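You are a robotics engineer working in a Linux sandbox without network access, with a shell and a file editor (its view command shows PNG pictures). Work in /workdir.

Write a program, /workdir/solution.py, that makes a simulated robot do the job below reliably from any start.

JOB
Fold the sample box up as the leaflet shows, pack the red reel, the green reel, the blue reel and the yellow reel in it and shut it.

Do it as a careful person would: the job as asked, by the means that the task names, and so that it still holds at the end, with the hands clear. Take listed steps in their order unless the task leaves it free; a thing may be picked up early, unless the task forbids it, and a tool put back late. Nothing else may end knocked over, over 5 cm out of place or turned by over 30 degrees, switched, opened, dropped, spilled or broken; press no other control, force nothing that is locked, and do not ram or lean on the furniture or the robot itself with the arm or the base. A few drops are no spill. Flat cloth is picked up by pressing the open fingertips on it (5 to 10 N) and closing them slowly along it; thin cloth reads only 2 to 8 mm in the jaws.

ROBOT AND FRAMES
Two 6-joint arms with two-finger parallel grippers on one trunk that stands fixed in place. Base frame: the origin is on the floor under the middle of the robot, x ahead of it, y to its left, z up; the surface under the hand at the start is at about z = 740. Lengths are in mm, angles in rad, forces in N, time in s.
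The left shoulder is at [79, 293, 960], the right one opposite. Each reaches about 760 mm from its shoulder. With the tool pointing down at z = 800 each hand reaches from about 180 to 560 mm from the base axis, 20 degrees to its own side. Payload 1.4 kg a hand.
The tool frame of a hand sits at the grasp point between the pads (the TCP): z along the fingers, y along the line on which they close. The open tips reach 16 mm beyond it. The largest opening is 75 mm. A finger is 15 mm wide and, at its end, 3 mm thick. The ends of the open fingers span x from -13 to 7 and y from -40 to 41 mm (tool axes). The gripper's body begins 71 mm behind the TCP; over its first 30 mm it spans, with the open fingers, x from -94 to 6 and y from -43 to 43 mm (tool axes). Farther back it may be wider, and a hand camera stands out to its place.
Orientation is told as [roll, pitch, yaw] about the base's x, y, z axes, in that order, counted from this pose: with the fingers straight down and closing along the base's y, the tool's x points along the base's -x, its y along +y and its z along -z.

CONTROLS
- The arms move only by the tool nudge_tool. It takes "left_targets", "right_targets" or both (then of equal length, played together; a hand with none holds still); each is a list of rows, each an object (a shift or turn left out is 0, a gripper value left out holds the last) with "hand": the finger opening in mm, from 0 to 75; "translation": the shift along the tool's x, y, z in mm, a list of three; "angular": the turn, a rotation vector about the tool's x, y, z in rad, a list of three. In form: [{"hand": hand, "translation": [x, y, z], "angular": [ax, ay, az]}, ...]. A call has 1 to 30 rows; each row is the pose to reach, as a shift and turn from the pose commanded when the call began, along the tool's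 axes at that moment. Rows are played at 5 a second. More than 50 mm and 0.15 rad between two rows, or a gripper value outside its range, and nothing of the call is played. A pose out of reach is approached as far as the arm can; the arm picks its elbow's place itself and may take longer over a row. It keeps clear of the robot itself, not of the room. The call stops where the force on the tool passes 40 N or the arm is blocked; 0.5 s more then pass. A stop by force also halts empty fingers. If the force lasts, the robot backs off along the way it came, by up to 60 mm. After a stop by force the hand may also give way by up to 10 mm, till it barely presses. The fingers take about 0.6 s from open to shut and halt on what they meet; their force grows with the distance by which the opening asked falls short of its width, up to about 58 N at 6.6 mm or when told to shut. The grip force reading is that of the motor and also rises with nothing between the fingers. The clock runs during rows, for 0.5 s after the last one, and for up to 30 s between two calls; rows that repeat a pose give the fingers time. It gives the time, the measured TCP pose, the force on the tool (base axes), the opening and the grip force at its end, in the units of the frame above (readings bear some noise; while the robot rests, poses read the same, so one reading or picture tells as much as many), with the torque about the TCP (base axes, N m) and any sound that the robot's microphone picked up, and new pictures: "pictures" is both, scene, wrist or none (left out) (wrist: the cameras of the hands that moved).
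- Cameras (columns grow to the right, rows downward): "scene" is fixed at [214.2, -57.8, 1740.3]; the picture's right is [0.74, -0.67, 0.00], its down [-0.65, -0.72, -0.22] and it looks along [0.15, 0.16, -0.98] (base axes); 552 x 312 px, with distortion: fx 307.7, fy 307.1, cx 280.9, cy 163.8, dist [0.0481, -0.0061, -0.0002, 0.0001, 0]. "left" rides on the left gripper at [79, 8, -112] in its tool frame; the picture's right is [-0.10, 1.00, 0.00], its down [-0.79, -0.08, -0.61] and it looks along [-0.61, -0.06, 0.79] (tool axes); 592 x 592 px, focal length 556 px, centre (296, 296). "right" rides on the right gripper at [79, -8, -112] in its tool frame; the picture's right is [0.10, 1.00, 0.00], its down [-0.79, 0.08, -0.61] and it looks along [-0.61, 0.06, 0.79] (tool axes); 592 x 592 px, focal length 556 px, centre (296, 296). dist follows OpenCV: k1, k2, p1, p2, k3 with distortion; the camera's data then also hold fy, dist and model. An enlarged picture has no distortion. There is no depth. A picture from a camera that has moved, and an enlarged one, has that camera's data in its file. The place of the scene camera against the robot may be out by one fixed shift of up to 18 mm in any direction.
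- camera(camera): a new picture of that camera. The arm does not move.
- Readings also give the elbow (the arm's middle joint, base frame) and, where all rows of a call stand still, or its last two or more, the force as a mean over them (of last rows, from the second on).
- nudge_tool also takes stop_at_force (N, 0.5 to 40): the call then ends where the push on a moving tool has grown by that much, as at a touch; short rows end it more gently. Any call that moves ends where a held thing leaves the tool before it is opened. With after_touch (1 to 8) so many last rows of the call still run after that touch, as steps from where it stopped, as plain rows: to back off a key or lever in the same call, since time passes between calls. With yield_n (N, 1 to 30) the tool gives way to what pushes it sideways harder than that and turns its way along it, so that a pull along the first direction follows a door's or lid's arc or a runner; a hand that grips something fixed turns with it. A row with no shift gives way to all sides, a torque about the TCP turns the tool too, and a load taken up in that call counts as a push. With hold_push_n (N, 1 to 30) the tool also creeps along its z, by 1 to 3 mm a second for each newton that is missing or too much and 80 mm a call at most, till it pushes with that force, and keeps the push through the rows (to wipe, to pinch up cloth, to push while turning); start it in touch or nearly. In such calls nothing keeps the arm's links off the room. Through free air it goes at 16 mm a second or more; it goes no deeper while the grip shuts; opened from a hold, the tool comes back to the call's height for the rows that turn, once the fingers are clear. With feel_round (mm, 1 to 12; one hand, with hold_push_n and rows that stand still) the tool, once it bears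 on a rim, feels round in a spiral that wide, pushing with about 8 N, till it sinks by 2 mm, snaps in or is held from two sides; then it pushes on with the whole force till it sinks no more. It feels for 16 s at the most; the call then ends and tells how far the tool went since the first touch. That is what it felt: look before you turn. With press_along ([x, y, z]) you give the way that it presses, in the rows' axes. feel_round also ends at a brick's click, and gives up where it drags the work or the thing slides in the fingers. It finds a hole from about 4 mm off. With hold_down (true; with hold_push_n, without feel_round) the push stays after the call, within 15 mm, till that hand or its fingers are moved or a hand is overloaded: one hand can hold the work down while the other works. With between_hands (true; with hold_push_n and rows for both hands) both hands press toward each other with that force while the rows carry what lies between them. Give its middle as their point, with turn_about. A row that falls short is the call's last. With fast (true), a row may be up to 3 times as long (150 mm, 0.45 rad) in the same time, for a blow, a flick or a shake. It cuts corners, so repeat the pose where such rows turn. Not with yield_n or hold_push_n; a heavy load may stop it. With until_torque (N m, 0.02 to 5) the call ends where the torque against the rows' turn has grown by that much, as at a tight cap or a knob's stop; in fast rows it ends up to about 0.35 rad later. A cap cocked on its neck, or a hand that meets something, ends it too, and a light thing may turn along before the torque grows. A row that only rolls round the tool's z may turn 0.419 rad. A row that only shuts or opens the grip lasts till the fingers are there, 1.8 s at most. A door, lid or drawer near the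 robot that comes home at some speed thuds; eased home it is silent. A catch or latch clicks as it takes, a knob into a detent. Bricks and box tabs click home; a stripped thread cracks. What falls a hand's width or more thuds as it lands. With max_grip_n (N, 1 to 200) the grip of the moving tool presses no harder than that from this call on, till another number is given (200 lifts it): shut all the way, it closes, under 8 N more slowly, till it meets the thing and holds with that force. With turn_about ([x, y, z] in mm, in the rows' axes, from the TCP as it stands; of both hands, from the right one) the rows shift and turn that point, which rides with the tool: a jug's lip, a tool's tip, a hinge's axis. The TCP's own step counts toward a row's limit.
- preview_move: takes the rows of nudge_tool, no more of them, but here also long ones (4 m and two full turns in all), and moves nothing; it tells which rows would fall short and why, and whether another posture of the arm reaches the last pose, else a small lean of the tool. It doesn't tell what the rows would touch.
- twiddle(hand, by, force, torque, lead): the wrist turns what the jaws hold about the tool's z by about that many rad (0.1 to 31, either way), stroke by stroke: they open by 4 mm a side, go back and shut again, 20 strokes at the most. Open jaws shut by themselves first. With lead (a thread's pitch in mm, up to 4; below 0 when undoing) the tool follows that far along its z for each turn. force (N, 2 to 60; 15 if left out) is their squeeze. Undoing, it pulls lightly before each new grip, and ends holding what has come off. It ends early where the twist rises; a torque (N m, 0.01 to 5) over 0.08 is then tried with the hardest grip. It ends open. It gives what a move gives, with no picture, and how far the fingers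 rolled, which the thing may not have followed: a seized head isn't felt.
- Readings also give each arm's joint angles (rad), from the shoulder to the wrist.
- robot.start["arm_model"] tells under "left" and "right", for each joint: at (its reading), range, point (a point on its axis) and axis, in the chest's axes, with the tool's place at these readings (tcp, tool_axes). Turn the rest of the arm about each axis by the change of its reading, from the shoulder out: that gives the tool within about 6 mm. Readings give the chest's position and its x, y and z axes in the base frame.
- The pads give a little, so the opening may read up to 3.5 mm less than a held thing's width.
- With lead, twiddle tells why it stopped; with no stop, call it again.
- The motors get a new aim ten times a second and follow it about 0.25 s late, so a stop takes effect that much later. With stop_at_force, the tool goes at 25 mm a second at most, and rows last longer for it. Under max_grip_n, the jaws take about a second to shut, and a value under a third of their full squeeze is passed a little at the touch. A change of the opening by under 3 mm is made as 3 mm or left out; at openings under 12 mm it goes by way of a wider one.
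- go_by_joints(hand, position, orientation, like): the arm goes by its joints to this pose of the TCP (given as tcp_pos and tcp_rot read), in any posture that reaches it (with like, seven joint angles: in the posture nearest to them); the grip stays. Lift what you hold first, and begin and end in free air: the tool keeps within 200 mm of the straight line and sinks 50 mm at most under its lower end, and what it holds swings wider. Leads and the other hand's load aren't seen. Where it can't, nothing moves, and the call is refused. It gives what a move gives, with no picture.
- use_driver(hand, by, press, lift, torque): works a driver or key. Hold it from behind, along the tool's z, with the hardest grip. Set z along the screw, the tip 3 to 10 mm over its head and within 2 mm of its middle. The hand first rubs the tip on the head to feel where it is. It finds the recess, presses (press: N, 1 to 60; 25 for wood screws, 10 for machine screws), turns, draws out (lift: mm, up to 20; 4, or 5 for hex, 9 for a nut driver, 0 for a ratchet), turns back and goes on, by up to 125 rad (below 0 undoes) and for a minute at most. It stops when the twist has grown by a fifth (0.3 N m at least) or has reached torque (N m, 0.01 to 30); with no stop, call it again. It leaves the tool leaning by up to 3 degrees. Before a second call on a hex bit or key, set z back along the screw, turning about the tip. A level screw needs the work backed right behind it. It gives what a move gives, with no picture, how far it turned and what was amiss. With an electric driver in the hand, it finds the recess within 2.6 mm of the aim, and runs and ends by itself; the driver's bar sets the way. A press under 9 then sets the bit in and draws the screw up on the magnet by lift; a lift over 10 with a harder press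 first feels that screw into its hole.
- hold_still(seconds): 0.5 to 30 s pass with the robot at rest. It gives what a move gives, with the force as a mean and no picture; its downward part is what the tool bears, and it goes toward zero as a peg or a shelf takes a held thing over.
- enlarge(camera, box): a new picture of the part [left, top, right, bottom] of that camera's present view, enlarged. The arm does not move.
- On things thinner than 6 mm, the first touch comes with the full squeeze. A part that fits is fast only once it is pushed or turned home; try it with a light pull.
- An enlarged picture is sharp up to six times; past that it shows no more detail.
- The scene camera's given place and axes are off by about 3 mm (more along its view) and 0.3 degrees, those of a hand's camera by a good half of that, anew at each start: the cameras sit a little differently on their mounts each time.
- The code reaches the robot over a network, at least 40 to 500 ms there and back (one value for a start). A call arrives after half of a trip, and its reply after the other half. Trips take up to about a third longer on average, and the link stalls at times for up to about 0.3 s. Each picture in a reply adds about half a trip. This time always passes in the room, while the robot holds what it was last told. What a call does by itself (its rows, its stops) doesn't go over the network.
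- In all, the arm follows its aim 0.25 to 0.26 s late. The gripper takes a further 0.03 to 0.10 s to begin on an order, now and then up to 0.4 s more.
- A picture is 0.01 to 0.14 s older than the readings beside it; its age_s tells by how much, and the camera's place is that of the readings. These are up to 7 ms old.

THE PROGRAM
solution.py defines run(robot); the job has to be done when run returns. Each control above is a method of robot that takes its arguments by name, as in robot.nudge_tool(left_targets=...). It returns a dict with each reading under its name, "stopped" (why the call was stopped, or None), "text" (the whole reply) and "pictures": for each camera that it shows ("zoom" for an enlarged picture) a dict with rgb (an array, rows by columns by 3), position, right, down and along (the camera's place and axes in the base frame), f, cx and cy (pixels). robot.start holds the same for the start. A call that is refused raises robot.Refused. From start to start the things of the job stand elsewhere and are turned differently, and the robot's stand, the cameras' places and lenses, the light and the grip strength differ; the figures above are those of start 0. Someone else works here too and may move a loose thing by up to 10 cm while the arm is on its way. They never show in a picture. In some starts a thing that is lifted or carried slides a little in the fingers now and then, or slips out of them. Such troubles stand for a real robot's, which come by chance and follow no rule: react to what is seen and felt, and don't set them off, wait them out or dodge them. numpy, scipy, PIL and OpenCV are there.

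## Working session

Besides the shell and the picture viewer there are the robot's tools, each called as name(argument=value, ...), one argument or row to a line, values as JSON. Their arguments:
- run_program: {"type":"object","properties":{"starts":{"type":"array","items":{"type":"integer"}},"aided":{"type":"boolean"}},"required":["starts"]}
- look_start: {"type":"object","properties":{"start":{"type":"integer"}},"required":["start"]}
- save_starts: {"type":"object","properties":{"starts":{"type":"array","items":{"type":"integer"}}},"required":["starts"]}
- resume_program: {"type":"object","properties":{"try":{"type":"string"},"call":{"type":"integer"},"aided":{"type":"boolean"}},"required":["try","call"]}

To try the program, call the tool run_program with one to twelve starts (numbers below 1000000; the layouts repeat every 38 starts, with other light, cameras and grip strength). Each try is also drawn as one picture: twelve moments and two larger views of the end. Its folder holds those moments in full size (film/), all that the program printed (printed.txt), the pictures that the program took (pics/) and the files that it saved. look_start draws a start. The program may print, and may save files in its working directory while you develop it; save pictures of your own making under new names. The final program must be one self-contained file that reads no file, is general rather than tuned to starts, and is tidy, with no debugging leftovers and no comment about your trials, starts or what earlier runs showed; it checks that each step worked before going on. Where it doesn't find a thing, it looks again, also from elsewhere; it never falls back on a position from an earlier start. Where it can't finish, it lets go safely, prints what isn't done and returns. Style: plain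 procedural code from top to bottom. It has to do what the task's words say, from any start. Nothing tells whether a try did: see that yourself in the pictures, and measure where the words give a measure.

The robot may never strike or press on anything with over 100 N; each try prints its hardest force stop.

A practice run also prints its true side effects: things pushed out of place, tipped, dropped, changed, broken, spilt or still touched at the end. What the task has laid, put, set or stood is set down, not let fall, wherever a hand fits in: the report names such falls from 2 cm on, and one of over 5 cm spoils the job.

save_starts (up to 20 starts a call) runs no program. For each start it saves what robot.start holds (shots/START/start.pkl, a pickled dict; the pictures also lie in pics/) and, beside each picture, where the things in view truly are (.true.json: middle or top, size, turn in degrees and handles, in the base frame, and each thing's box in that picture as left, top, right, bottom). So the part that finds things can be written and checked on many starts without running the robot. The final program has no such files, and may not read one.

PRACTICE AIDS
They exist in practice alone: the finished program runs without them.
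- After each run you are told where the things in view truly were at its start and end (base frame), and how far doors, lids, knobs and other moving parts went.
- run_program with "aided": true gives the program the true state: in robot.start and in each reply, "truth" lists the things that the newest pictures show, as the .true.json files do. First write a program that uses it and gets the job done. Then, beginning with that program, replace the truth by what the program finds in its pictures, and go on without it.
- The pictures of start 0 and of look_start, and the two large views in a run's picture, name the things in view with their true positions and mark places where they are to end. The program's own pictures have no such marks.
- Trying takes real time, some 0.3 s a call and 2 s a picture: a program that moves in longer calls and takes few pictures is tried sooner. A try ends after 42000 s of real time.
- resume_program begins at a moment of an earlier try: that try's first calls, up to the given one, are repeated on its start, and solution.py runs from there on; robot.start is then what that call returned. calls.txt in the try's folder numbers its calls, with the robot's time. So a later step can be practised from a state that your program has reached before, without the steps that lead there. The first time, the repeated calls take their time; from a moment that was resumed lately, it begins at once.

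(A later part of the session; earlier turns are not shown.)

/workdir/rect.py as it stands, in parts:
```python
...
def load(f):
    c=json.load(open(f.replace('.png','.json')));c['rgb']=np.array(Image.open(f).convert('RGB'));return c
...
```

```bash
cd /workdir && ls -la . dev && cat dev/kin.py dev/mot.py
```

```text
.:
total 64
drwxr-xr-x  7 agent agent  4096 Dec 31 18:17 .
drwxr-xr-x 22 root  root   4096 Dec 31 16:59 ..
drwxr-xr-x  2 agent agent  4096 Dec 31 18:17 dev
-rwxr-xr-x  1 agent agent   111 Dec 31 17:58 mk.sh
-rw-r--r--  1 agent agent   598 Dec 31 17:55 mont.py
drwxr-xr-x  2 agent agent  4096 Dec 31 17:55 pics
-rw-r--r--  1 agent agent  1558 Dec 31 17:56 rect.py
drwxr-xr-x 15 agent agent  4096 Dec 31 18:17 runs
drwxr-xr-x 22 agent agent  4096 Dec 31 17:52 shots
-rw-r--r--  1 agent agent 17300 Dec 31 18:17 solution.py
drwxr-xr-x  3 agent agent  4096 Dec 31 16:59 start0
-rw-r--r--  1 agent agent   411 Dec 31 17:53 summ.py

dev:
total 38624
drwxr-xr-x 2 agent agent     4096 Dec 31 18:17 .
drwxr-xr-x 7 agent agent     4096 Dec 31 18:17 ..
-rw-r--r-- 1 agent agent     1594 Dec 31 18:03 aid.py
-rw-r--r-- 1 agent agent 39463348 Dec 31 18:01 cal0.pkl
-rw-r--r-- 1 agent agent     1421 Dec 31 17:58 e1.py
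-rw-r--r-- 1 agent agent     1165 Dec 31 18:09 e2.py
-rw-r--r-- 1 agent agent      936 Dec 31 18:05 e3.py
-rw-r--r-- 1 agent agent     1308 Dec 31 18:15 e4.py
-rw-r--r-- 1 agent agent      914 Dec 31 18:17 e5.py
-rw-r--r-- 1 agent agent     1601 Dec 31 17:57 kin.py
-rw-r--r-- 1 agent agent      488 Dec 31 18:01 load.py
-rw-r--r-- 1 agent agent     2826 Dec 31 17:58 mot.py
-rw-r--r-- 1 agent agent     3826 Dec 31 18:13 mot2.py
-rw-r--r-- 1 agent agent      643 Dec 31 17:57 t1.py
-rw-r--r-- 1 agent agent      703 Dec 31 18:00 t2.py
-rw-r--r-- 1 agent agent      600 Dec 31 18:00 t3.py
-rw-r--r-- 1 agent agent      795 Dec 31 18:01 t4.py
-rw-r--r-- 1 agent agent     1706 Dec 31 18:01 t5.py
-rw-r--r-- 1 agent agent      701 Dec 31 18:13 t6.py
-rw-r--r-- 1 agent agent      599 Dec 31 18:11 t7.py
-rw-r--r-- 1 agent agent     6470 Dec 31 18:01 vis.py
import numpy as np
from scipy.spatial.transform import Rotation as Rot
R0=np.diag([-1.,1.,-1.])
JOINTS=[0,1,3,4,5,6]
def rpy(r): return Rot.from_euler('xyz',r).as_matrix()@R0
def to_rpy(R): return Rot.from_matrix(R@R0).as_euler('xyz')
def unit(v): v=np.asarray(v,float); return v/np.linalg.norm(v)
def rot(axis,a):
    x,y,z=axis;K=np.array([[0,-z,y],[z,0,-x],[-y,x,0]])
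    return np.eye(3)+np.sin(a)*K+(1-np.cos(a))*K@K
def rotvec(R): return Rot.from_matrix(R).as_rotvec()
def make_model(start,h):
    m=start['arm_model'][h];c=np.array(start['chest position'])
    return dict(at=np.array(m['at'])[JOINTS],lim=np.array(m['range'])[JOINTS],pt=np.array(m['point'])[JOINTS]+c,
      ax=np.array([unit(m['axis'][j]) for j in JOINTS]),p=np.array(m['tcp'])+c,R=Rot.from_matrix(np.array(m['tool_axes']).T).as_matrix())
def fk(m,q,full=False):
    R=np.eye(3);t=np.zeros(3);P=[];A=[]
    for i in range(6):
        P.append(R@m['pt'][i]+t);A.append(R@m['ax'][i])
        Ri=rot(m['ax'][i],q[i]-m['at'][i]);t=t+R@(m['pt'][i]-Ri@m['pt'][i]);R=R@Ri
    p=R@m['p']+t;Rt=R@m['R']
    if full:return p,Rt,np.array(P),np.array(A)
    return p,Rt
def jac(m,q):
    p,R,P,A=fk(m,q,True)
    return p,R,np.vstack([np.cross(A,p-P).T,A.T])
def ik(m,p,R,q0,it=40):
    q=np.array(q0,float);W=np.array([1,1,1,200,200,200.])
    for _ in range(it):
        pc,Rc,J=jac(m,q);e=np.r_[p-pc,rotvec(R@Rc.T)]*W
        if np.abs(e).max()<.05:break
        J=J*W[:,None];d=np.linalg.solve(J.T@J+25*np.eye(6),J.T@e)
        q=q+d*min(1,.4/np.abs(d).max())
    return q,np.abs(e).max(),np.minimum(q-m['lim'][:,0],m['lim'][:,1]-q)
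import pickle,os
HANDS=('left','right')
class S: pass
def init(robot):
    S.robot=robot;s=robot.start;S.r=s
    if 'arm_model' in s: S.m={h:make_model(s,h) for h in HANDS}
    else: S.m={h:make_model(pickle.load(open('/workdir/shots/0/start.pkl','rb')),h) for h in HANDS}
    S.cmd={h:pose(h) for h in HANDS};S.log=[]
def pose(h): return np.array(S.r[h+'_tcp_pos'],float),rpy(S.r[h+'_tcp_rot'])
def joints(h): return np.array(S.r[h+'_joint angles'])[JOINTS]
def between(a,b,step=40,turn=.12,n=1):
    w=rotvec(a[1].T@b[1]);n=max(n,int(np.ceil(np.linalg.norm(b[0]-a[0])/step)),int(np.ceil(np.linalg.norm(w)/turn)))
    return [(a[0]+(b[0]-a[0])*i/n,a[1]@Rot.from_rotvec(w*i/n).as_matrix()) for i in range(1,n+1)]
def play(paths,grip=None,pic=None,**opt):
    n=max(len(p) for p in paths.values())
    paths={h:list(p)+[p[-1]]*(n-len(p)) for h,p in paths.items()}
    for k in range(0,n,30):
        a=dict(opt)
        for h,path in paths.items():
            p0,Rc=S.cmd[h];rows=[]
            for p,R in path[k:k+30]:
                rows.append({'translation':(Rc.T@(p-p0)).tolist(),'angular':rotvec(Rc.T@R).tolist()})
                if grip and h in grip: rows[-1]['hand']=grip[h]
            a[h+'_targets']=rows;S.cmd[h]=path[k:k+30][-1]
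        if pic and k+30>=n:a['pictures']=pic
        S.r=S.robot.nudge_tool(**a)
        S.log.append(({h:S.cmd[h] for h in HANDS},S.r))
        short='out of reach' in S.r['text']
        if S.r['stopped'] or short:
            print('  !!',S.r['stopped'],[l for l in S.r['text'].split('\n') if 'reach' in l])
            for h in paths:S.cmd[h]=pose(h)
            break
    return S.r
def move(pic=None,grip=None,step=40,hold=0,opt={},**tg):
    tg={h:(np.array(t[0],float),t[1]) for h,t in tg.items()}
    n=max(len(between(S.cmd[h],t,step)) for h,t in tg.items())
    return play({h:between(S.cmd[h],t,step,n=n)+[t]*hold for h,t in tg.items()},grip,pic,**opt)
def show(tag,*hs):
    for h in hs or HANDS:
        p,R=pose(h);c,Rc=S.cmd[h]
        print(f"{tag} t={S.r['t']} {h[0]} p={np.round(p,1)} p-cmd={np.round(p-c,1)} dR={np.round(rotvec(R@Rc.T),3)} F={S.r[h+'_force']} o={S.r[h+'_opening']}")
def angles(r=None):
    r=r or S.r
    out=[]
    for t in r.get('truth',[]):
        if 'now' in t and t['name'].startswith('sample box'): out.append(f"{t['name'][11:]}={t['now']:.0f}")
        if t['name']=='sample box': out.append(f"box={t['centre']},{t['yaw']},tilt{t['tilt']}")
    print('   ',', '.join(out))
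def frame(z,x):
    z=unit(z);x=unit(np.asarray(x,float)-z*(z@x));return np.column_stack([x,np.cross(z,x),z])
def heading(yaw,lean,roll=0):
    "fingers lean away (towards heading yaw) from straight down; roll about the fingers"
    return rot([0,0,1],yaw)@rot([0,1,0],-lean)@R0@rot([0,0,1],roll)
def dump(name='log.pkl'):
    pickle.dump(S.log,open(name,'wb'))
```

```bash
cd /workdir && cat dev/vis.py dev/aid.py dev/mot2.py dev/e2.py dev/e4.py
```

```text
import cv2
from scipy.optimize import least_squares
from scipy.ndimage import map_coordinates
TABLE=740.;CARD=2.8
# name: parent, a point of the hinge, its axis, cut edges (card on the left hand when walked along)
def mirrored(panel,name_of):
    parent,at,axis,cuts=panel
    return name_of(parent),(at[0],-at[1]),(-axis[0],axis[1]),[[(u,-v) for u,v in reversed(c)] for c in cuts]
def both(cuts): return cuts+[[(u,-v) for u,v in reversed(c)] for c in cuts]
PANELS={
 'base':(None,(0,0),(1,0),both([[(-67,26.3),(-67,62.7),(-62.1,62.7),(-62.1,26.3),(-67,26.3)]])),
 'front':('base',(-71.6,0),(0,1),both([[(-76,81.8),(-119,81.8)]])),
 'top':('front',(-119.7,0),(0,1),both([[(-120,78.2),(-126,78.2)]])),
 'inner':('top',(-126.4,0),(0,1),both([[(-127,78.2),(-170.7,75.3),(-170.7,61),(-173.9,59.5),(-173.9,28.5),(-170.7,27),(-170.7,0)]])),
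 'back':('base',(71.5,0),(0,-1),both([[(119,80.8),(72,80.8)]])),
 'lid':('back',(119.6,0),(0,-1),both([[(250.7,76.8),(244,76.8)]])),
 'tuck':('lid',(250.7,0),(0,-1),both([[(290.2,0),(290.2,60.3),(251,71.5)]])),
 'side+':('base',(0,81.5),(1,0),[[(67.7,128.1),(-67.7,128.1)]]),
 'fear+':('side+',(-68.2,0),(0,1),[[(-68.5,126.4),(-107,126.4),(-127,116.2),(-127,83.9),(-68.5,83.9)]]),
 'bear+':('side+',(68.2,0),(0,-1),[[(68.5,84.1),(122.6,84.1),(122.6,117),(103.5,126.4),(68.5,126.4)]]),
 'wing+':('lid',(0,76.9),(1,0),[[(243.5,77.5),(229,115.8),(168.5,115.8),(155,108.5),(139.5,98),(131,90),(126.5,83),(125,77.5)]]),
}
for _n in [n for n in PANELS if n.endswith('+')]:
    PANELS[_n[:-1]+'-']=mirrored(PANELS[_n],lambda n:n.replace('+','-'))
def panel_frame(name,ang):
    parent,at,axis,_=PANELS[name]
    if parent is None:return np.eye(3),np.zeros(3)
    R,t=panel_frame(parent,ang);a=np.array([*at,0.]);Ri=rot([*axis,0.],np.radians(ang.get(name,0.)))
    return R@Ri,t+R@(a-Ri@a)
def cut_points(name,step=3.):
    P=[];T=[]
    for c in PANELS[name][3]:
        for a,b in zip(c,c[1:]):
            a=np.array([*a,0.]);b=np.array([*b,0.]);L=np.linalg.norm(b-a);n=max(1,int(L/step))
            P+=[a+(b-a)*(i+.5)/n for i in range(n)];T+=[(b-a)/L]*n
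    T=np.array(T);return np.array(P),np.cross(T,[0,0,1.])
def flat_edges(names=PANELS):
    e=[cut_points(n) for n in names]
    return np.vstack([p for p,_ in e])+[0,0,CARD/2],np.vstack([n for _,n in e])
def box_frame(b): return rot([0,0,1],b[2]),np.array([b[0],b[1],TABLE+CARD/2])
def cam_pose(c): return np.array(c['position'],float),Rot.from_matrix(np.column_stack([c['right'],c['down'],c['along']])).as_matrix()
def project(c,P,pose=None):
    p,R=pose or cam_pose(c);d=(P-p)@R;z=np.maximum(d[...,2],1.);x=d[...,0]/z;y=d[...,1]/z
    if c.get('dist') is not None:
        k1,k2,p1,p2,k3=c['dist'];r2=x*x+y*y;g=1+k1*r2+k2*r2*r2+k3*r2**3
        x,y=x*g+2*p1*x*y+p2*(r2+2*x*x),y*g+p1*(r2+2*y*y)+2*p2*x*y
    return np.stack([c['f']*x+c['cx']-.5,c.get('fy',c['f'])*y+c['cy']-.5],-1)
def edge_maps(c,blur):
    rgb=np.asarray(c['rgb']).astype(np.float32)
    l=np.log(cv2.GaussianBlur(rgb,(0,0),blur)+8);L=l[...,1]
    l=np.log(cv2.GaussianBlur(rgb,(0,0),max(blur,1.5))+8);C=l[...,0]-1.45*l[...,1]+.45*l[...,2]
    g=cv2.GaussianBlur(rgb,(0,0),1.);warm=((g[...,0]>1.15*g[...,2])&(g[...,1]>55)&(g[...,0]>.98*g[...,1])).astype(np.uint8)
    ok=cv2.morphologyEx(warm,cv2.MORPH_CLOSE,cv2.getStructuringElement(cv2.MORPH_ELLIPSE,(19,19)))
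    ok=cv2.erode(ok,np.ones((7,7)),borderValue=0).astype(np.float32)
    out=[]
    for X,k in((L,blur/.03),(C,max(blur,1.5)/.012)):
        out+=[cv2.Sobel(X,cv2.CV_32F,1,0)*k/8*ok,cv2.Sobel(X,cv2.CV_32F,0,1)*k/8*ok]
    return np.stack(out+[ok],-1)
def pixel_normals(c,P,N,pose=None):
    q=project(c,P,pose);T=np.cross([0,0,1.],N)
    t=project(c,P+T,pose)-q;n=np.stack([t[:,1],-t[:,0]],-1);n/=np.linalg.norm(n,axis=1,keepdims=True)+1e-9
    return q,n*np.sign(((project(c,P+N,pose)-q)*n).sum(1))[:,None]
def response(g,n):
    a=-(g[...,0]*n[...,0]+g[...,1]*n[...,1]);b=-(g[...,2]*n[...,0]+g[...,3]*n[...,1])
    return a/(1+np.abs(a)*.5)+.6*b/(1+np.abs(b))
def sample(M,q):
    return np.concatenate([cv2.remap(np.ascontiguousarray(M[...,k:k+4]),q[...,0].astype(np.float32),q[...,1].astype(np.float32),cv2.INTER_LINEAR).reshape(*q.shape[:2],-1) for k in(0,4)],-1)
def snap(M,q,n,reach):
    s=np.arange(-reach,reach+.01,.5);g=sample(M,q[:,None]+s[None,:,None]*n[:,None])
    r=response(g,n[:,None]);k=np.argmax(r*(1-.3*(s/reach)**2),1);i=np.arange(len(q))
    good=(r[i,k]>.35)&(k>0)&(k<len(s)-1)&(g[:,len(s)//2,4]>.9);k=np.clip(k,1,len(s)-2)
    a,b,c=r[i,k-1],r[i,k],r[i,k+1];d=np.clip(.25*(a-c)/np.minimum(a-2*b+c,-1e-6),-.5,.5)
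    return q+(s[k]+d)[:,None]*n,good*np.minimum(b,1.),g[:,len(s)//2,4]>.9
def turned(pose,x):
    return pose[0]+x[:3],pose[1]@Rot.from_rotvec(x[3:6]).as_matrix()
def coarse_camera(c,P,N,pose,span=70,rolls=np.radians(np.arange(-6,6.1,1.5))):
    M=edge_maps(c,2.5);H,W=M.shape[:2];best=(-1e9,)
    d=np.arange(-span,span+1,3);DX,DY=[a.ravel() for a in np.meshgrid(d,d)]
    for roll in rolls:
        ps=turned(pose,np.array([0,0,0,0,0,roll]));q,n=pixel_normals(c,P[::2],N[::2],ps)
        k=(q[:,0]>-span)&(q[:,0]<W+span)&(q[:,1]>-span)&(q[:,1]<H+span);q=q[k];n=n[k]
        x=(q[:,0]-c['cx'])/c['f'];y=(q[:,1]-c['cy'])/c['f']
        X=q[:,0]+DX[:,None]*(1+x*x)+DY[:,None]*x*y;Y=q[:,1]+DY[:,None]*(1+y*y)+DX[:,None]*x*y
        sc=response(M[np.clip(Y+.5,0,H-1).astype(int),np.clip(X+.5,0,W-1).astype(int)],n).sum(1);j=np.argmax(sc)
        if sc[j]>best[0]:best=(sc[j],turned(ps,np.array([0,0,0,DY[j]/c['f'],-DX[j]/c['f'],0])))
    return best[1]
def fit_camera(c,P,N,pose,sig=(10,.05),reaches=(14,10,7,5,3,2.5)):
    x=np.zeros(6);prior=np.array([sig[0]]*3+[sig[1]]*3);maps={}
    for reach in reaches:
        b=2. if reach>6 else 1.
        if b not in maps:maps[b]=edge_maps(c,b)
        q,n=pixel_normals(c,P,N,turned(pose,x));t,w,seen=snap(maps[b],q,n,reach);k=w>0
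        f=lambda x:np.r_[((project(c,P[k],turned(pose,x))-t[k])*n[k]).sum(1)*w[k],x/prior]
        s=least_squares(f,x,loss='soft_l1' if reach>6 else 'cauchy',f_scale=reach/4,x_scale=prior);x=s.x
    e=f(x)[:-6]/w[k]
    return turned(pose,x),dict(n=int((np.abs(e)<1.5).sum()),seen=int(seen.sum()),rms=float(np.sqrt(np.mean(np.minimum(e*e,4)))),info=s.jac.T@s.jac,k=k,t=t,nn=n,w=w)
def draw(c,P,pose=None,col=(255,0,0),im=None):
    im=np.array(c['rgb']).copy() if im is None else im
    for x,y in project(c,P,pose):
        if abs(x)<5000 and abs(y)<5000:cv2.circle(im,(int(x*16+.5),int(y*16+.5)),14,col,-1,cv2.LINE_AA,4)
    return im
S.fix={h:(np.zeros(3),np.eye(3)) for h in HANDS}
def true_box():
    for t in S.r.get('truth',[]):
        if t['name']=='sample box': S.box=[t['centre'][0],t['centre'][1],np.radians(t['yaw']+90)]
def locate(h,names=PANELS):
    c=S.robot.camera(camera=h)['pictures'][h]
    Rb,tb=box_frame(S.box);P,N=flat_edges(names);P=P@Rb.T+tb;N=N@Rb.T
    p0=cam_pose(c);p2,i=fit_camera(c,P,N,coarse_camera(c,P,N,p0))
    tp=pose(h)[0];D=p2[1]@p0[1].T;S.fix[h]=(p2[0]+D@(tp-p0[0])-tp,D)
    print('locate',h,S.fix[h][0].round(1),np.degrees(rotvec(D)).round(1),i['n'],i['seen'])
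def B(u,v,z):
    Rb,tb=box_frame(S.box);return Rb@np.array([u,v,0.])+[tb[0],tb[1],TABLE+z]
def BR(R): return box_frame(S.box)[0]@R
def aim(h,p,R,tip):
    d,D=S.fix[h];return np.asarray(p,float)-R@np.asarray(tip,float)-d,D.T@R
def where(h,tip):
    p,R=pose(h);d,D=S.fix[h];Rb,tb=box_frame(S.box);return Rb.T@(p+d+D@R@np.asarray(tip,float)-[tb[0],tb[1],TABLE])
def rep(tag,h,tip):
    p,R=pose(h);print(tag,h[0],'t',S.r['t'],'tip',where(h,tip).round(1),'p-cmd',(p-S.cmd[h][0]).round(1),'F',S.r[h+'_force'],'o',S.r[h+'_opening'],S.r.get('sound',''),end='');angles()
def Rx(a):return rot([1,0,0],a)
def Ry(a):return rot([0,1,0],a)
def Rz(a):return rot([0,0,1],a)
ONLY=None
def angles(r=None):
    out=[]
    for t in (r or S.r).get('truth',[]):
        if 'now' in t and t['name'].startswith('sample box') and abs(t['now'])>.6: out.append(''.join(w[0] for w in t['name'].split()[2:])+f"={t['now']:.0f}")
        if t['name']=='sample box': out.append(f"box={t['centre']},{t['yaw']},t{t['tilt']}")
    print('  |',' '.join(out))
STIFF=np.array([80,80,80,10,10,10.]);BAND=np.array([4,13,11,10,8,8.])/1000
S.q={};S.lag={};S.want={}
def real_pose(h,q):
    p,R=fk(S.m[h],q);d,D=S.fix[h];return p+d,D@R
def solve(h,p,R,q0):
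    d,D=S.fix[h];q,e,mg=ik(S.m[h],p-d,D.T@R,q0)
    if e>1 or mg.min()<0:print('  UNREACHABLE',h,p.round(0),e,mg.round(2))
    return q
def anchor(h):
    p,R=pose(h);S.r=S.robot.go_by_joints(hand=h,position=p.tolist(),orientation=to_rpy(R).tolist());S.cmd[h]=(p,R)
def W(p,R,tip=(0,0,0),F=(0,0,0),o=None,n=None):
    return dict(p=np.asarray(p,float),R=R,tip=np.asarray(tip,float),F=np.asarray(F,float),o=o,n=n)
def expand(h,ways,step,turn):
    w0=S.want.get(h) or W(*real_pose(h,joints(h)));out=[]
    for w in ways:
        a=w0['p']+w0['R']@(w['tip']-w0['tip']);o0=w0['o'] if w0['o'] is not None else S.r[h+'_opening']
        if w['o'] is None:w=dict(w,o=w0['o'])
        seg=between((a,w0['R']),(w['p'],w['R']),step,turn,w['n'] or max(1,int(np.linalg.norm(w['F']-w0['F'])/6)))
        for i,(p,R) in enumerate(seg):
            t=(i+1)/len(seg);out.append(W(p,R,w['tip'],w0['F']+(w['F']-w0['F'])*t,None if w['o'] is None else o0+(w['o']-o0)*t))
        w0=w
    return out
def go(pic=None,step=30,turn=.11,hold=1,opt={},**ways):
    rows={h:expand(h,w if isinstance(w,list) else [w],step,turn) for h,w in ways.items()}
    n=max(map(len,rows.values()))+hold;plan={}
    for h,ws in rows.items():
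        ws=ws+[ws[-1]]*(n-len(ws));q=S.q.get(h,joints(h));lag=S.lag.get(h,np.zeros(6));plan[h]=[]
        for w in ws:
            q1=solve(h,w['p']-w['R']@w['tip'],w['R'],q);lag=np.clip(lag+(q1-q)*3,-BAND,BAND);q=q1
            p,R,J=jac(S.m[h],q);tau=J.T@np.r_[w['F'],np.cross(R@w['tip'],w['F'])]/np.array(1000.)
            plan[h].append((*fk(S.m[h],q+lag+tau/STIFF),w['o']))
        S.q[h]=q;S.lag[h]=lag;S.want[h]=ws[-1]
    fine={h:[] for h in plan}
    for i in range(n):
        last={h:fine[h][-1][:2] if i else S.cmd[h] for h in plan}
        k=max(len(between(last[h],plan[h][i][:2],48,.145)) for h in plan)
        for h in plan:fine[h]+=[(p,R,plan[h][i][2]) for p,R in between(last[h],plan[h][i][:2],48,.145,k)]
    plan=fine;n=len(fine[h])
    for k in range(0,n,30):
        a=dict(opt)
        for h,path in plan.items():
            p0,Rc=S.cmd[h];a[h+'_targets']=[]
            for p,R,o in path[k:k+30]:
                a[h+'_targets'].append({'translation':(Rc.T@(p-p0)).tolist(),'angular':rotvec(Rc.T@R).tolist(),**({} if o is None else {'hand':float(o)})})
            S.cmd[h]=(p,R)
        if pic and k+30>=n:a['pictures']=pic
        S.r=S.robot.nudge_tool(**a);S.log.append((dict(S.cmd),S.r))
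        if S.r['stopped'] or 'out of reach' in S.r['text']:
            print('  !!',S.r['stopped'],[l for l in S.r['text'].split('\n') if 'reach' in l]);dump();raise SystemExit
    return S.r
def rep(tag,*hs):
    print(tag,'t',S.r['t'],end=' ')
    for h in hs:
        w=S.want[h];p,R=real_pose(h,joints(h));Rb,tb=box_frame(S.box)
        print(h[0],'tip',(Rb.T@(p+R@w['tip']-[tb[0],tb[1],TABLE])).round(1),'err',(Rb.T@(p+R@w['tip']-w['p'])).round(1),'F',np.round(S.r[h+'_force']).astype(int),'o',S.r[h+'_opening'],end=' ')
    print(*[l for l in S.r['text'].split('\n') if 'sound' in l or 'hear' in l],end='');angles()
def BV(u,v,z): return box_frame(S.box)[0]@np.array([u,v,z],float)
def ang(name): return ([t['now'] for t in S.r['truth'] if t['name']=='sample box '+name] or [np.nan])[0]
def wait(s): S.r=S.robot.hold_still(seconds=s)
def look(*cams):
    for c in cams:r=S.robot.camera(camera=c)
    S.r=dict(S.r,truth=r.get('truth',[]))
def zoom(u=0,v=0,size=200):
    c=S.scene;x,y=project(c,B(u,v,20));k=size*c['f']/(c['position'][2]-760)
    r=S.robot.enlarge(camera='scene',box=[int(x-k*1.3),int(y-k*.75),int(x+k*1.3),int(y+k*.75)]);S.r=dict(S.r,truth=r.get('truth',[]));return r['pictures']['zoom']
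def run(robot):
    init(robot);true_box()
    move(left=(B(0,90,110),BR(heading(-1.3,.3))),right=(B(-20,-130,100),BR(Rx(.35)@R0)),hold=2,grip={'left':0,'right':60})
    locate('right')
    locate('left')
    robot.camera(camera='scene')
    TL=(2,0,16);RL=BR(heading(-1.0,.15))
    TR=(2,-30,16);RR=BR(Rx(.15)@R0)
    move(left=aim('left',B(0,70,20),RL,TL),right=aim('right',B(0,-135,20),RR,TR),hold=1)
    move(left=aim('left',B(0,70,-18),RL,TL),step=8,hold=1);rep('down','left',TL)
    def go(v,z,tag,pic=None,step=6):
        move(pic,right=aim('right',B(0,v,z),RR,TR),hold=1,step=step);rep(tag,'right',TR)
    def up(): return [t['now'] for t in S.r['truth'] if t['name']=='sample box right side'][0]
    for phi,dv,st in((.15,30,20),(0.,30,20),(.4,30,20),(.15,45,40),(.7,30,20)):
        RR=BR(Rx(phi)@R0);true_box();print(phi,dv,st)
        go(-135,20,'above',step=30)
        go(-135,-8,'down')
        go(-128+dv,-3,'load',step=10)
        go(-128+dv,25,'lift',step=st)
        if up()>5:break
    robot.camera(camera='right');robot.camera(camera='scene')
    go(-145,25,'off','wrist')
    S.r=robot.hold_still(seconds=5);rep('wait','right',TR)
    dump()
def run(robot):
    init(robot);true_box();S.scene=robot.start['pictures']['scene']
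    for h in HANDS:anchor(h)
    go(left=W(B(0,90,110),BR(heading(-1.3,.3)),o=0),right=W(B(-20,-130,100),BR(Rx(.35)@R0),o=60))
    locate('right');locate('left');look('scene')
    robot.enlarge(camera='right',box=[130,180,230,280])
    TL=(4,0,16);RL=BR(heading(-1.4,.75))
    TR=(2,-30,16);RR=BR(Rx(.15)@R0)
    go(left=W(B(0,25,20),RL,TL),right=W(B(0,-134,20),RR,TR));rep('above','left','right')
    go(left=[W(B(0,25,2.8),RL,TL),W(B(0,25,2.8),RL,TL,(0,0,-12))],step=6)
    def arc(a,r=46.6):a=np.radians(a);return B(0,-81.5-r*np.cos(a),r*np.sin(a))
    for phi,fy,fz in((.15,8,-4),(.15,10,-6),(.05,9,-4)):
        RR=BR(Rx(phi)@R0);true_box()
        go(right=W(B(0,-134,15),RR,TR))
        go(right=[W(B(0,-132,0),RR,TR),W(B(0,-132,0),RR,TR,(0,0,-4))],step=6);rep('down','right')
        go(right=W(B(0,-128,0),RR,TR,BV(0,fy,fz)),step=6);rep('load','right')
        robot.enlarge(camera='right',box=[130,180,230,280]);look('scene')
        go(right=[W(arc(a),RR,TR,BV(0,7*np.cos(np.radians(a)),1-6*np.sin(np.radians(a)))) for a in(8,16,24,32,40)]);rep('lift','right')
        if ang('right side')>5:break
    zoom()
    go('wrist',right=W(arc(40,62),RR,TR));rep('off','right')
    wait(5);rep('wait','right')
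    dump()
```

View /workdir/start0/pics/000_scene.png

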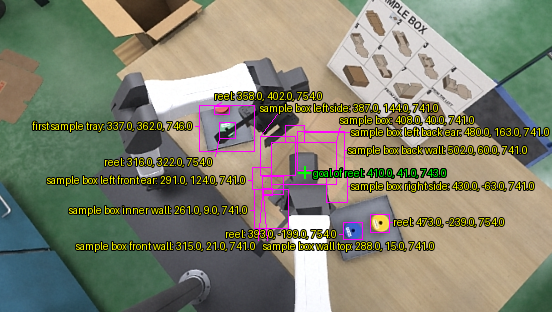

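```bash
cd /workdir && ls runs runs/01*/pics | head -80; cat mont.py; cat dev/load.py; cat dev/e5.py; cat runs/010*/printed.txt
```

```text
runs:
002_start1
003_start0
004_start0
005_start0
006_start7
007_start7
008_start7
009_start7
010_start7
011_start7
012_start7
013_start7
014_start7

runs/010_start7/pics:
000_left.json
000_left.png
000_right.json
000_right.png
000_scene.json
000_scene.png
002_right.json
002_right.png
003_left.json
003_left.png
004_scene.json
004_scene.png
032_right.json
032_right.png
033_scene.json
033_scene.png
034_right.json
034_right.png

runs/011_start7/pics:
000_left.json
000_left.png
000_right.json
000_right.png
000_scene.json
000_scene.png
005_right.json
005_right.png
006_left.json
006_left.png
007_scene.json
007_scene.png

runs/012_start7/pics:
000_left.json
000_left.png
000_right.json
000_right.png
000_scene.json
000_scene.png
005_right.json
005_right.png
006_left.json
006_left.png
007_scene.json
007_scene.png
012_right.json
012_right.png
013_zoom.json
013_zoom.png
014_right.json
014_right.png

runs/013_start7/pics:
000_left.json
000_left.png
000_right.json
000_right.png
000_scene.json
000_scene.png
005_right.json
005_right.png
006_left.json
006_left.png
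import sys
from PIL import Image, ImageDraw
# usage: mont.py out cols scale files...
out=sys.argv[1];cols=int(sys.argv[2]);sc=float(sys.argv[3]);fs=sys.argv[4:]
ims=[Image.open(f).convert('RGB') for f in fs]
w=max(i.size[0] for i in ims);h=max(i.size[1] for i in ims)
rows=(len(ims)+cols-1)//cols
W=Image.new('RGB',(w*cols,h*rows))
for k,(i,f) in enumerate(zip(ims,fs)):
    d=ImageDraw.Draw(i);d.rectangle([0,0,110,12],fill=(0,0,0));d.text((2,0),f.split('/')[-1],fill=(255,255,0))
    W.paste(i,((k%cols)*w,(k//cols)*h))
W=W.resize((int(W.size[0]*sc),int(W.size[1]*sc)),Image.LANCZOS);W.save(out)
import os
for _f in ('kin','mot','vis'): exec(open(f'/workdir/dev/{_f}.py').read())
from PIL import Image
np.set_printoptions(precision=2,suppress=True,linewidth=170)
def tile(ims,cols,sc,out='pics/a.png'):
    h=max(i.shape[0] for i in ims);w=max(i.shape[1] for i in ims);W=Image.new('RGB',(w*cols,h*((len(ims)+cols-1)//cols)))
    for k,i in enumerate(ims):W.paste(Image.fromarray(i),((k%cols)*w,(k//cols)*h))
    W.resize((int(W.size[0]*sc),int(W.size[1]*sc)),Image.LANCZOS).save(out)
def run(robot):
    init(robot);true_box();S.scene=robot.start['pictures']['scene']
    for h in HANDS:anchor(h)
    go(left=W(B(0,250,150),BR(heading(-.5,.0)),o=0),right=W(B(-20,-130,100),BR(Rx(.35)@R0),o=0))
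    locate('right')
    T=(2,0,16);data=[]
    for R in(BR(Rx(.15)@R0),BR(heading(.6,.6))):
        P=B(60,-160,0)
        go(right=W(B(60,-160,15),R,T))
        for F in[(0,0,-4),(0,0,-10),(0,0,-20),(7,0,-20),(-7,0,-20),(0,0,-20),(0,7,-20),(0,-7,-20),(0,0,-20),(0,0,-10),(0,0,-4),(0,0,0)]:
            go(right=W(P,R,T,F),step=6,hold=5)
            q=joints('right');qc,_,_=ik(S.m['right'],*S.cmd['right'],q);p,Rt,J=jac(S.m['right'],q)
            tau=J.T@np.r_[np.array(S.r['right_force'])/1000,S.r['right_ft_torque']]
            print(F,S.r['right_force'],'err',(where('right',T)-[60,-160,0]).round(1),'dq',((q-qc)*1000).round(0),'tau',tau.round(2))
        go(right=W(B(60,-160,25),R,T))
    dump()
locate right [ 0.4 -0.2  1. ] [-1.2  1.  -2.5] 202 219
locate left [ 0.2 -1.3 -2.2] [-1.  -0.2  0.7] 277 280
down l t 8.2 tip [ 1.4 68.3  2.3] p-cmd [ 1.3 -1.6 20.3] F [-0.7, 3.5, 11.6] o 0.0   | box=[306.0, -21.0, 741.0],-90.0,t0
0.15 30 20
above r t 9.2 tip [  -2.4 -137.4   21.6] p-cmd [-2.3 -2.5  1.8] F [-5.1, -2.2, 1.6] o 60.0   | box=[306.0, -21.0, 741.0],-90.0,t0
down r t 11.1 tip [   3.2 -133.9    1.7] p-cmd [ 2.9  0.9 10. ] F [-0.5, -1.3, 7.8] o 60.0   | box=[306.0, -21.0, 741.0],-90.0,t0
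load r t 12.8 tip [   0.6 -124.7    2.1] p-cmd [  0.2 -24.9   2.4] F [-2.3, -7.8, 5.2] o 60.4   | box=[305.0, -21.0, 741.0],-90.0,t0
lift r t 14.0 tip [   1.  -124.6   16. ] p-cmd [  0.7 -24.8 -11.6] F [1.2, -4.5, -3.6] o 60.4   | box=[305.0, -20.0, 745.0],-90.0,t3 rs=4 ls=3 bw=1
0.0 30 20
above r t 15.3 tip [   1.  -136.3   18.9] p-cmd [ 0.7 -1.3 -1.1] F [0.4, 1.1, -0.5] o 60.0   | box=[305.0, -21.0, 741.0],-90.0,t0 rs=1 ls=1
down r t 17.2 tip [   3.5 -133.7    3.7] p-cmd [ 3.3  1.2 11.9] F [-1.5, -2.5, 7.6] o 60.0   | box=[305.0, -21.0, 741.0],-90.0,t0 rs=1 ls=1
  !! None ['right hand out of reach, approached as far as the arm can: row 4 (row 4: the arm would meet the other arm; short by 9.0 mm and 0.0 rad)']
load r t 18.6 tip [   2.2 -128.7    8.9] p-cmd [0. 0. 0.] F [-1.7, -6.7, 7.8] o 59.7   | box=[305.0, -21.0, 741.0],-90.0,t0 rs=1 ls=1
  !! None ['right hand out of reach, approached as far as the arm can: row 1 (row 1: the arm would meet the other arm; short by 18.0 mm and 0.035 rad)']
lift r t 19.5 tip [   2.2 -128.6    8.9] p-cmd [0. 0. 0.] F [-2.1, -8.0, 8.5] o 59.7   | box=[305.0, -21.0, 741.0],-90.0,t0 rs=1 ls=1
0.4 30 20
above r t 21.2 tip [   2.5 -126.     3.1] p-cmd [  2.7   8.8 -16.7] F [4.0, -0.4, 0.1] o 60.0   | box=[305.0, -21.0, 742.0],-90.0,t0 rs=1 ls=1
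down r t 23.1 tip [   2.  -125.9    1.5] p-cmd [ 2.8  8.2 10.2] F [-1.6, -10.1, 25.2] o 60.0   | box=[305.0, -21.0, 741.0],-90.0,t0 rs=1 ls=1
load r t 24.7 tip [   1.5 -123.     1.9] p-cmd [  2.7 -22.6   2.7] F [-1.0, -17.1, 25.7] o 60.8   | box=[305.0, -21.0, 741.0],-90.0,t0 ls=1
lift r t 26.0 tip [  -3.8 -111.7    4.1] p-cmd [ -3.1 -11.8 -22.6] F [3.7, -5.5, -0.2] o 60.4   | box=[304.0, -8.0, 741.0],-92.0,t0 rs=1 ls=1
0.15 45 40
above r t 27.5 tip [  -1.5 -119.8    7.5] p-cmd [ -1.   14.1 -11. ] F [-2.6, -2.6, 1.6] o 60.0   | box=[304.0, -8.0, 741.0],-92.0,t0 rs=1 ls=1
down r t 29.3 tip [  -2.6 -118.8    4.1] p-cmd [-1.7 15.3 13.4] F [-4.5, -6.0, 21.0] o 60.0   | box=[304.0, -8.0, 741.0],-92.0,t0 ls=1
  !! None ['right hand out of reach, approached as far as the arm can: row 4 (row 4: the arm would meet the other arm; short by 7.0 mm and 0.0 rad)']
load r t 30.8 tip [  -3.  -116.9    4.5] p-cmd [0. 0. 0.] F [-0.5, -9.5, 18.7] o 60.4   | box=[304.0, -8.0, 741.0],-92.0,t0 ls=1
  !! None ['right hand out of reach, approached as far as the arm can: row 1 (row 1: the arm would meet the other arm; short by 38.0 mm and 0.052 rad)']
lift r t 31.7 tip [  -3.  -116.8    4.5] p-cmd [0. 0. 0.] F [-1.5, -10.2, 18.0] o 60.4   | box=[304.0, -8.0, 741.0],-92.0,t0 ls=1
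0.7 30 20
above r t 33.7 tip [   3.1 -105.7    6. ] p-cmd [  3.9  25.4 -12.8] F [-2.6, -1.5, 7.1] o 60.0   | box=[304.0, -8.0, 741.0],-92.0,t0 ls=1
down r t 35.6 tip [  2.9 -97.1   3.5] p-cmd [ 5.1 30.7 13.4] F [-3.2, -15.6, 24.3] o 59.3   | box=[304.0, -6.0, 741.0],-92.0,t0 ls=1
load r t 37.3 tip [  6.2 -68.4   4.3] p-cmd [ 7.6 23.   9.1] F [-1.3, -16.5, 17.2] o 59.7   | box=[306.0, 1.0, 741.0],-92.0,t0 ls=1
lift r t 38.5 tip [  1.2 -67.8   6.6] p-cmd [  2.   25.9 -17. ] F [2.3, -0.3, -1.4] o 60.0   | box=[306.0, 1.0, 741.0],-92.0,t0 ls=1
off r t 41.5 tip [   3.4 -107.     6. ] p-cmd [  3.9  33.  -17.5] F [2.1, 2.1, -1.2] o 60.0   | box=[306.0, 1.0, 741.0],-92.0,t0 ls=1
wait r t 47.3 tip [   3.3 -107.4    5.9] p-cmd [  3.7  32.6 -17.6] F [2.4, 2.0, -0.3] o 60.0   | box=[306.0, 1.0, 741.0],-92.0,t0 ls=1
```

```bash
cd /workdir && python3 -c "
import json
d=json.load(open('shots/7/pics/000_scene.true.json'))
for t in (d if isinstance(d,list) else d['things']): print(t)
" 2>&1 | head -40; ls shots/7 shots/7/pics
```

```text
{'name': 'sample box', 'centre': [306.0, -21.0, 741.0], 'size': [163.0, 143.0, 3.0], 'yaw': -90.0, 'tilt': 0, 'foot_top_z': [740.0, 743.0], 'box': [224, 150, 288, 211]}
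{'name': 'reel', 'centre': [336.0, 304.0, 754.0], 'size': [54.0, 54.0, 20.0], 'yaw': 93.0, 'tilt': 0, 'foot_top_z': [744.0, 764.0], 'box': [187, 103, 204, 119]}
{'name': 'sample box inside', 'top': [307.0, -21.0, 743.0], 'size': [136.0, 106.0], 'yaw': -90.0}
{'name': 'reel', 'centre': [246.0, 299.0, 754.0], 'size': [54.0, 54.0, 20.0], 'yaw': 93.0, 'tilt': 0, 'foot_top_z': [744.0, 764.0], 'box': [168, 121, 186, 138]}
{'name': 'reel', 'centre': [303.0, -382.0, 754.0], 'size': [54.0, 54.0, 20.0], 'yaw': -19.0, 'tilt': 0, 'foot_top_z': [744.0, 764.0], 'box': [329, 247, 346, 264]}
{'name': 'reel', 'centre': [332.0, -297.0, 754.0], 'size': [54.0, 54.0, 20.0], 'yaw': -19.0, 'tilt': 0, 'foot_top_z': [744.0, 764.0], 'box': [315, 221, 332, 239]}
{'name': 'sample box left side', 'centre': [305.0, 85.0, 741.0], 'moves': 'turns', 'axis': [1.0, 0.01, 0.0], 'pivot': [305.0, 61.0, 741.0], 'now': -0.0, 'shut_open': [90.0, 0.0], 'box': [215, 141, 252, 178]}
{'name': 'sample box right back ear', 'centre': [401.0, -126.0, 741.0], 'handles': [[422.0, -121.0, 741.0]], 'moves': 'turns', 'axis': [0.01, -1.0, 0.0], 'pivot': [374.0, -127.0, 741.0], 'now': 0.0, 'shut_open': [90.0, 0.0]}
{'name': 'sample box right side', 'centre': [306.0, -126.0, 741.0], 'moves': 'turns', 'axis': [-1.0, -0.01, 0.0], 'pivot': [306.0, -102.0, 741.0], 'now': -0.0, 'shut_open': [90.0, 0.0], 'box': [260, 181, 291, 215]}
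{'name': 'sample box left back ear', 'centre': [400.0, 85.0, 741.0], 'handles': [[421.0, 76.0, 741.0]], 'moves': 'turns', 'axis': [0.01, -1.0, 0.0], 'pivot': [373.0, 86.0, 741.0], 'now': 0.0, 'shut_open': [90.0, 0.0], 'box': [243, 132, 263, 149]}
{'name': 'sample box left front ear', 'centre': [207.0, 84.0, 741.0], 'handles': [[185.0, 74.0, 741.0]], 'moves': 'turns', 'axis': [-0.01, 1.0, 0.0], 'pivot': [237.0, 85.0, 741.0], 'now': -0.0, 'shut_open': [90.0, 0.0], 'box': [205, 170, 224, 190]}
{'name': 'sample box back wall', 'centre': [401.0, -20.0, 741.0], 'moves': 'turns', 'axis': [0.01, -1.0, 0.0], 'pivot': [377.0, -20.0, 741.0], 'now': -0.0, 'shut_open': [90.0, 0.0], 'box': [253, 140, 296, 180]}
{'name': 'sample box right lid wing', 'centre': [495.0, -115.0, 741.0], 'handles': [[507.0, -129.0, 741.0]], 'moves': 'turns', 'axis': [-1.0, -0.01, 0.0], 'pivot': [492.0, -97.0, 741.0], 'now': 0.0, 'shut_open': [90.0, 0.0]}
{'name': 'sample box right front ear', 'centre': [209.0, -127.0, 741.0], 'handles': [[186.0, -123.0, 741.0]], 'moves': 'turns', 'axis': [-0.01, 1.0, 0.0], 'pivot': [238.0, -127.0, 741.0], 'now': -0.0, 'shut_open': [90.0, 0.0], 'box': [248, 211, 265, 231]}
{'name': 'sample box front wall', 'centre': [210.0, -21.0, 741.0], 'moves': 'turns', 'axis': [-0.01, 1.0, 0.0], 'pivot': [234.0, -21.0, 741.0], 'now': -0.0, 'shut_open': [90.0, 0.0], 'box': [213, 179, 259, 222]}
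{'name': 'second sample tray', 'centre': [318.0, -340.0, 746.0], 'size': [160.0, 200.0, 12.0], 'yaw': -19.0, 'tilt': 0, 'foot_top_z': [740.0, 752.0], 'box': [303, 204, 368, 284]}
shots/7:
pics
start.pkl

shots/7/pics:
000_left.json
000_left.png
000_left.true.json
000_right.json
000_right.png
000_right.true.json
000_scene.json
000_scene.png
000_scene.true.json
```

```bash
cd /workdir && ls runs/013*/pics runs/012*/pics; python3 mont.py pics/a.png 3 0.85 runs/012_start7/pics/005_right.png runs/012_start7/pics/006_left.png runs/012_start7/pics/012_right.png runs/012_start7/pics/013_zoom.png runs/012_start7/pics/014_right.png runs/012_start7/pics/007_scene.png
```

```text
runs/012_start7/pics:
000_left.json
000_left.png
000_right.json
000_right.png
000_scene.json
000_scene.png
005_right.json
005_right.png
006_left.json
006_left.png
007_scene.json
007_scene.png
012_right.json
012_right.png
013_zoom.json
013_zoom.png
014_right.json
014_right.png

runs/013_start7/pics:
000_left.json
000_left.png
000_right.json
000_right.png
000_scene.json
000_scene.png
005_right.json
005_right.png
006_left.json
006_left.png
007_scene.json
007_scene.png
008_zoom.json
008_zoom.png
015_zoom.json
015_zoom.png
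016_scene.json
016_scene.png
022_zoom.json
022_zoom.png
023_scene.json
023_scene.png
029_zoom.json
029_zoom.png
030_scene.json
030_scene.png
032_zoom.json
032_zoom.png
033_right.json
033_right.png
```

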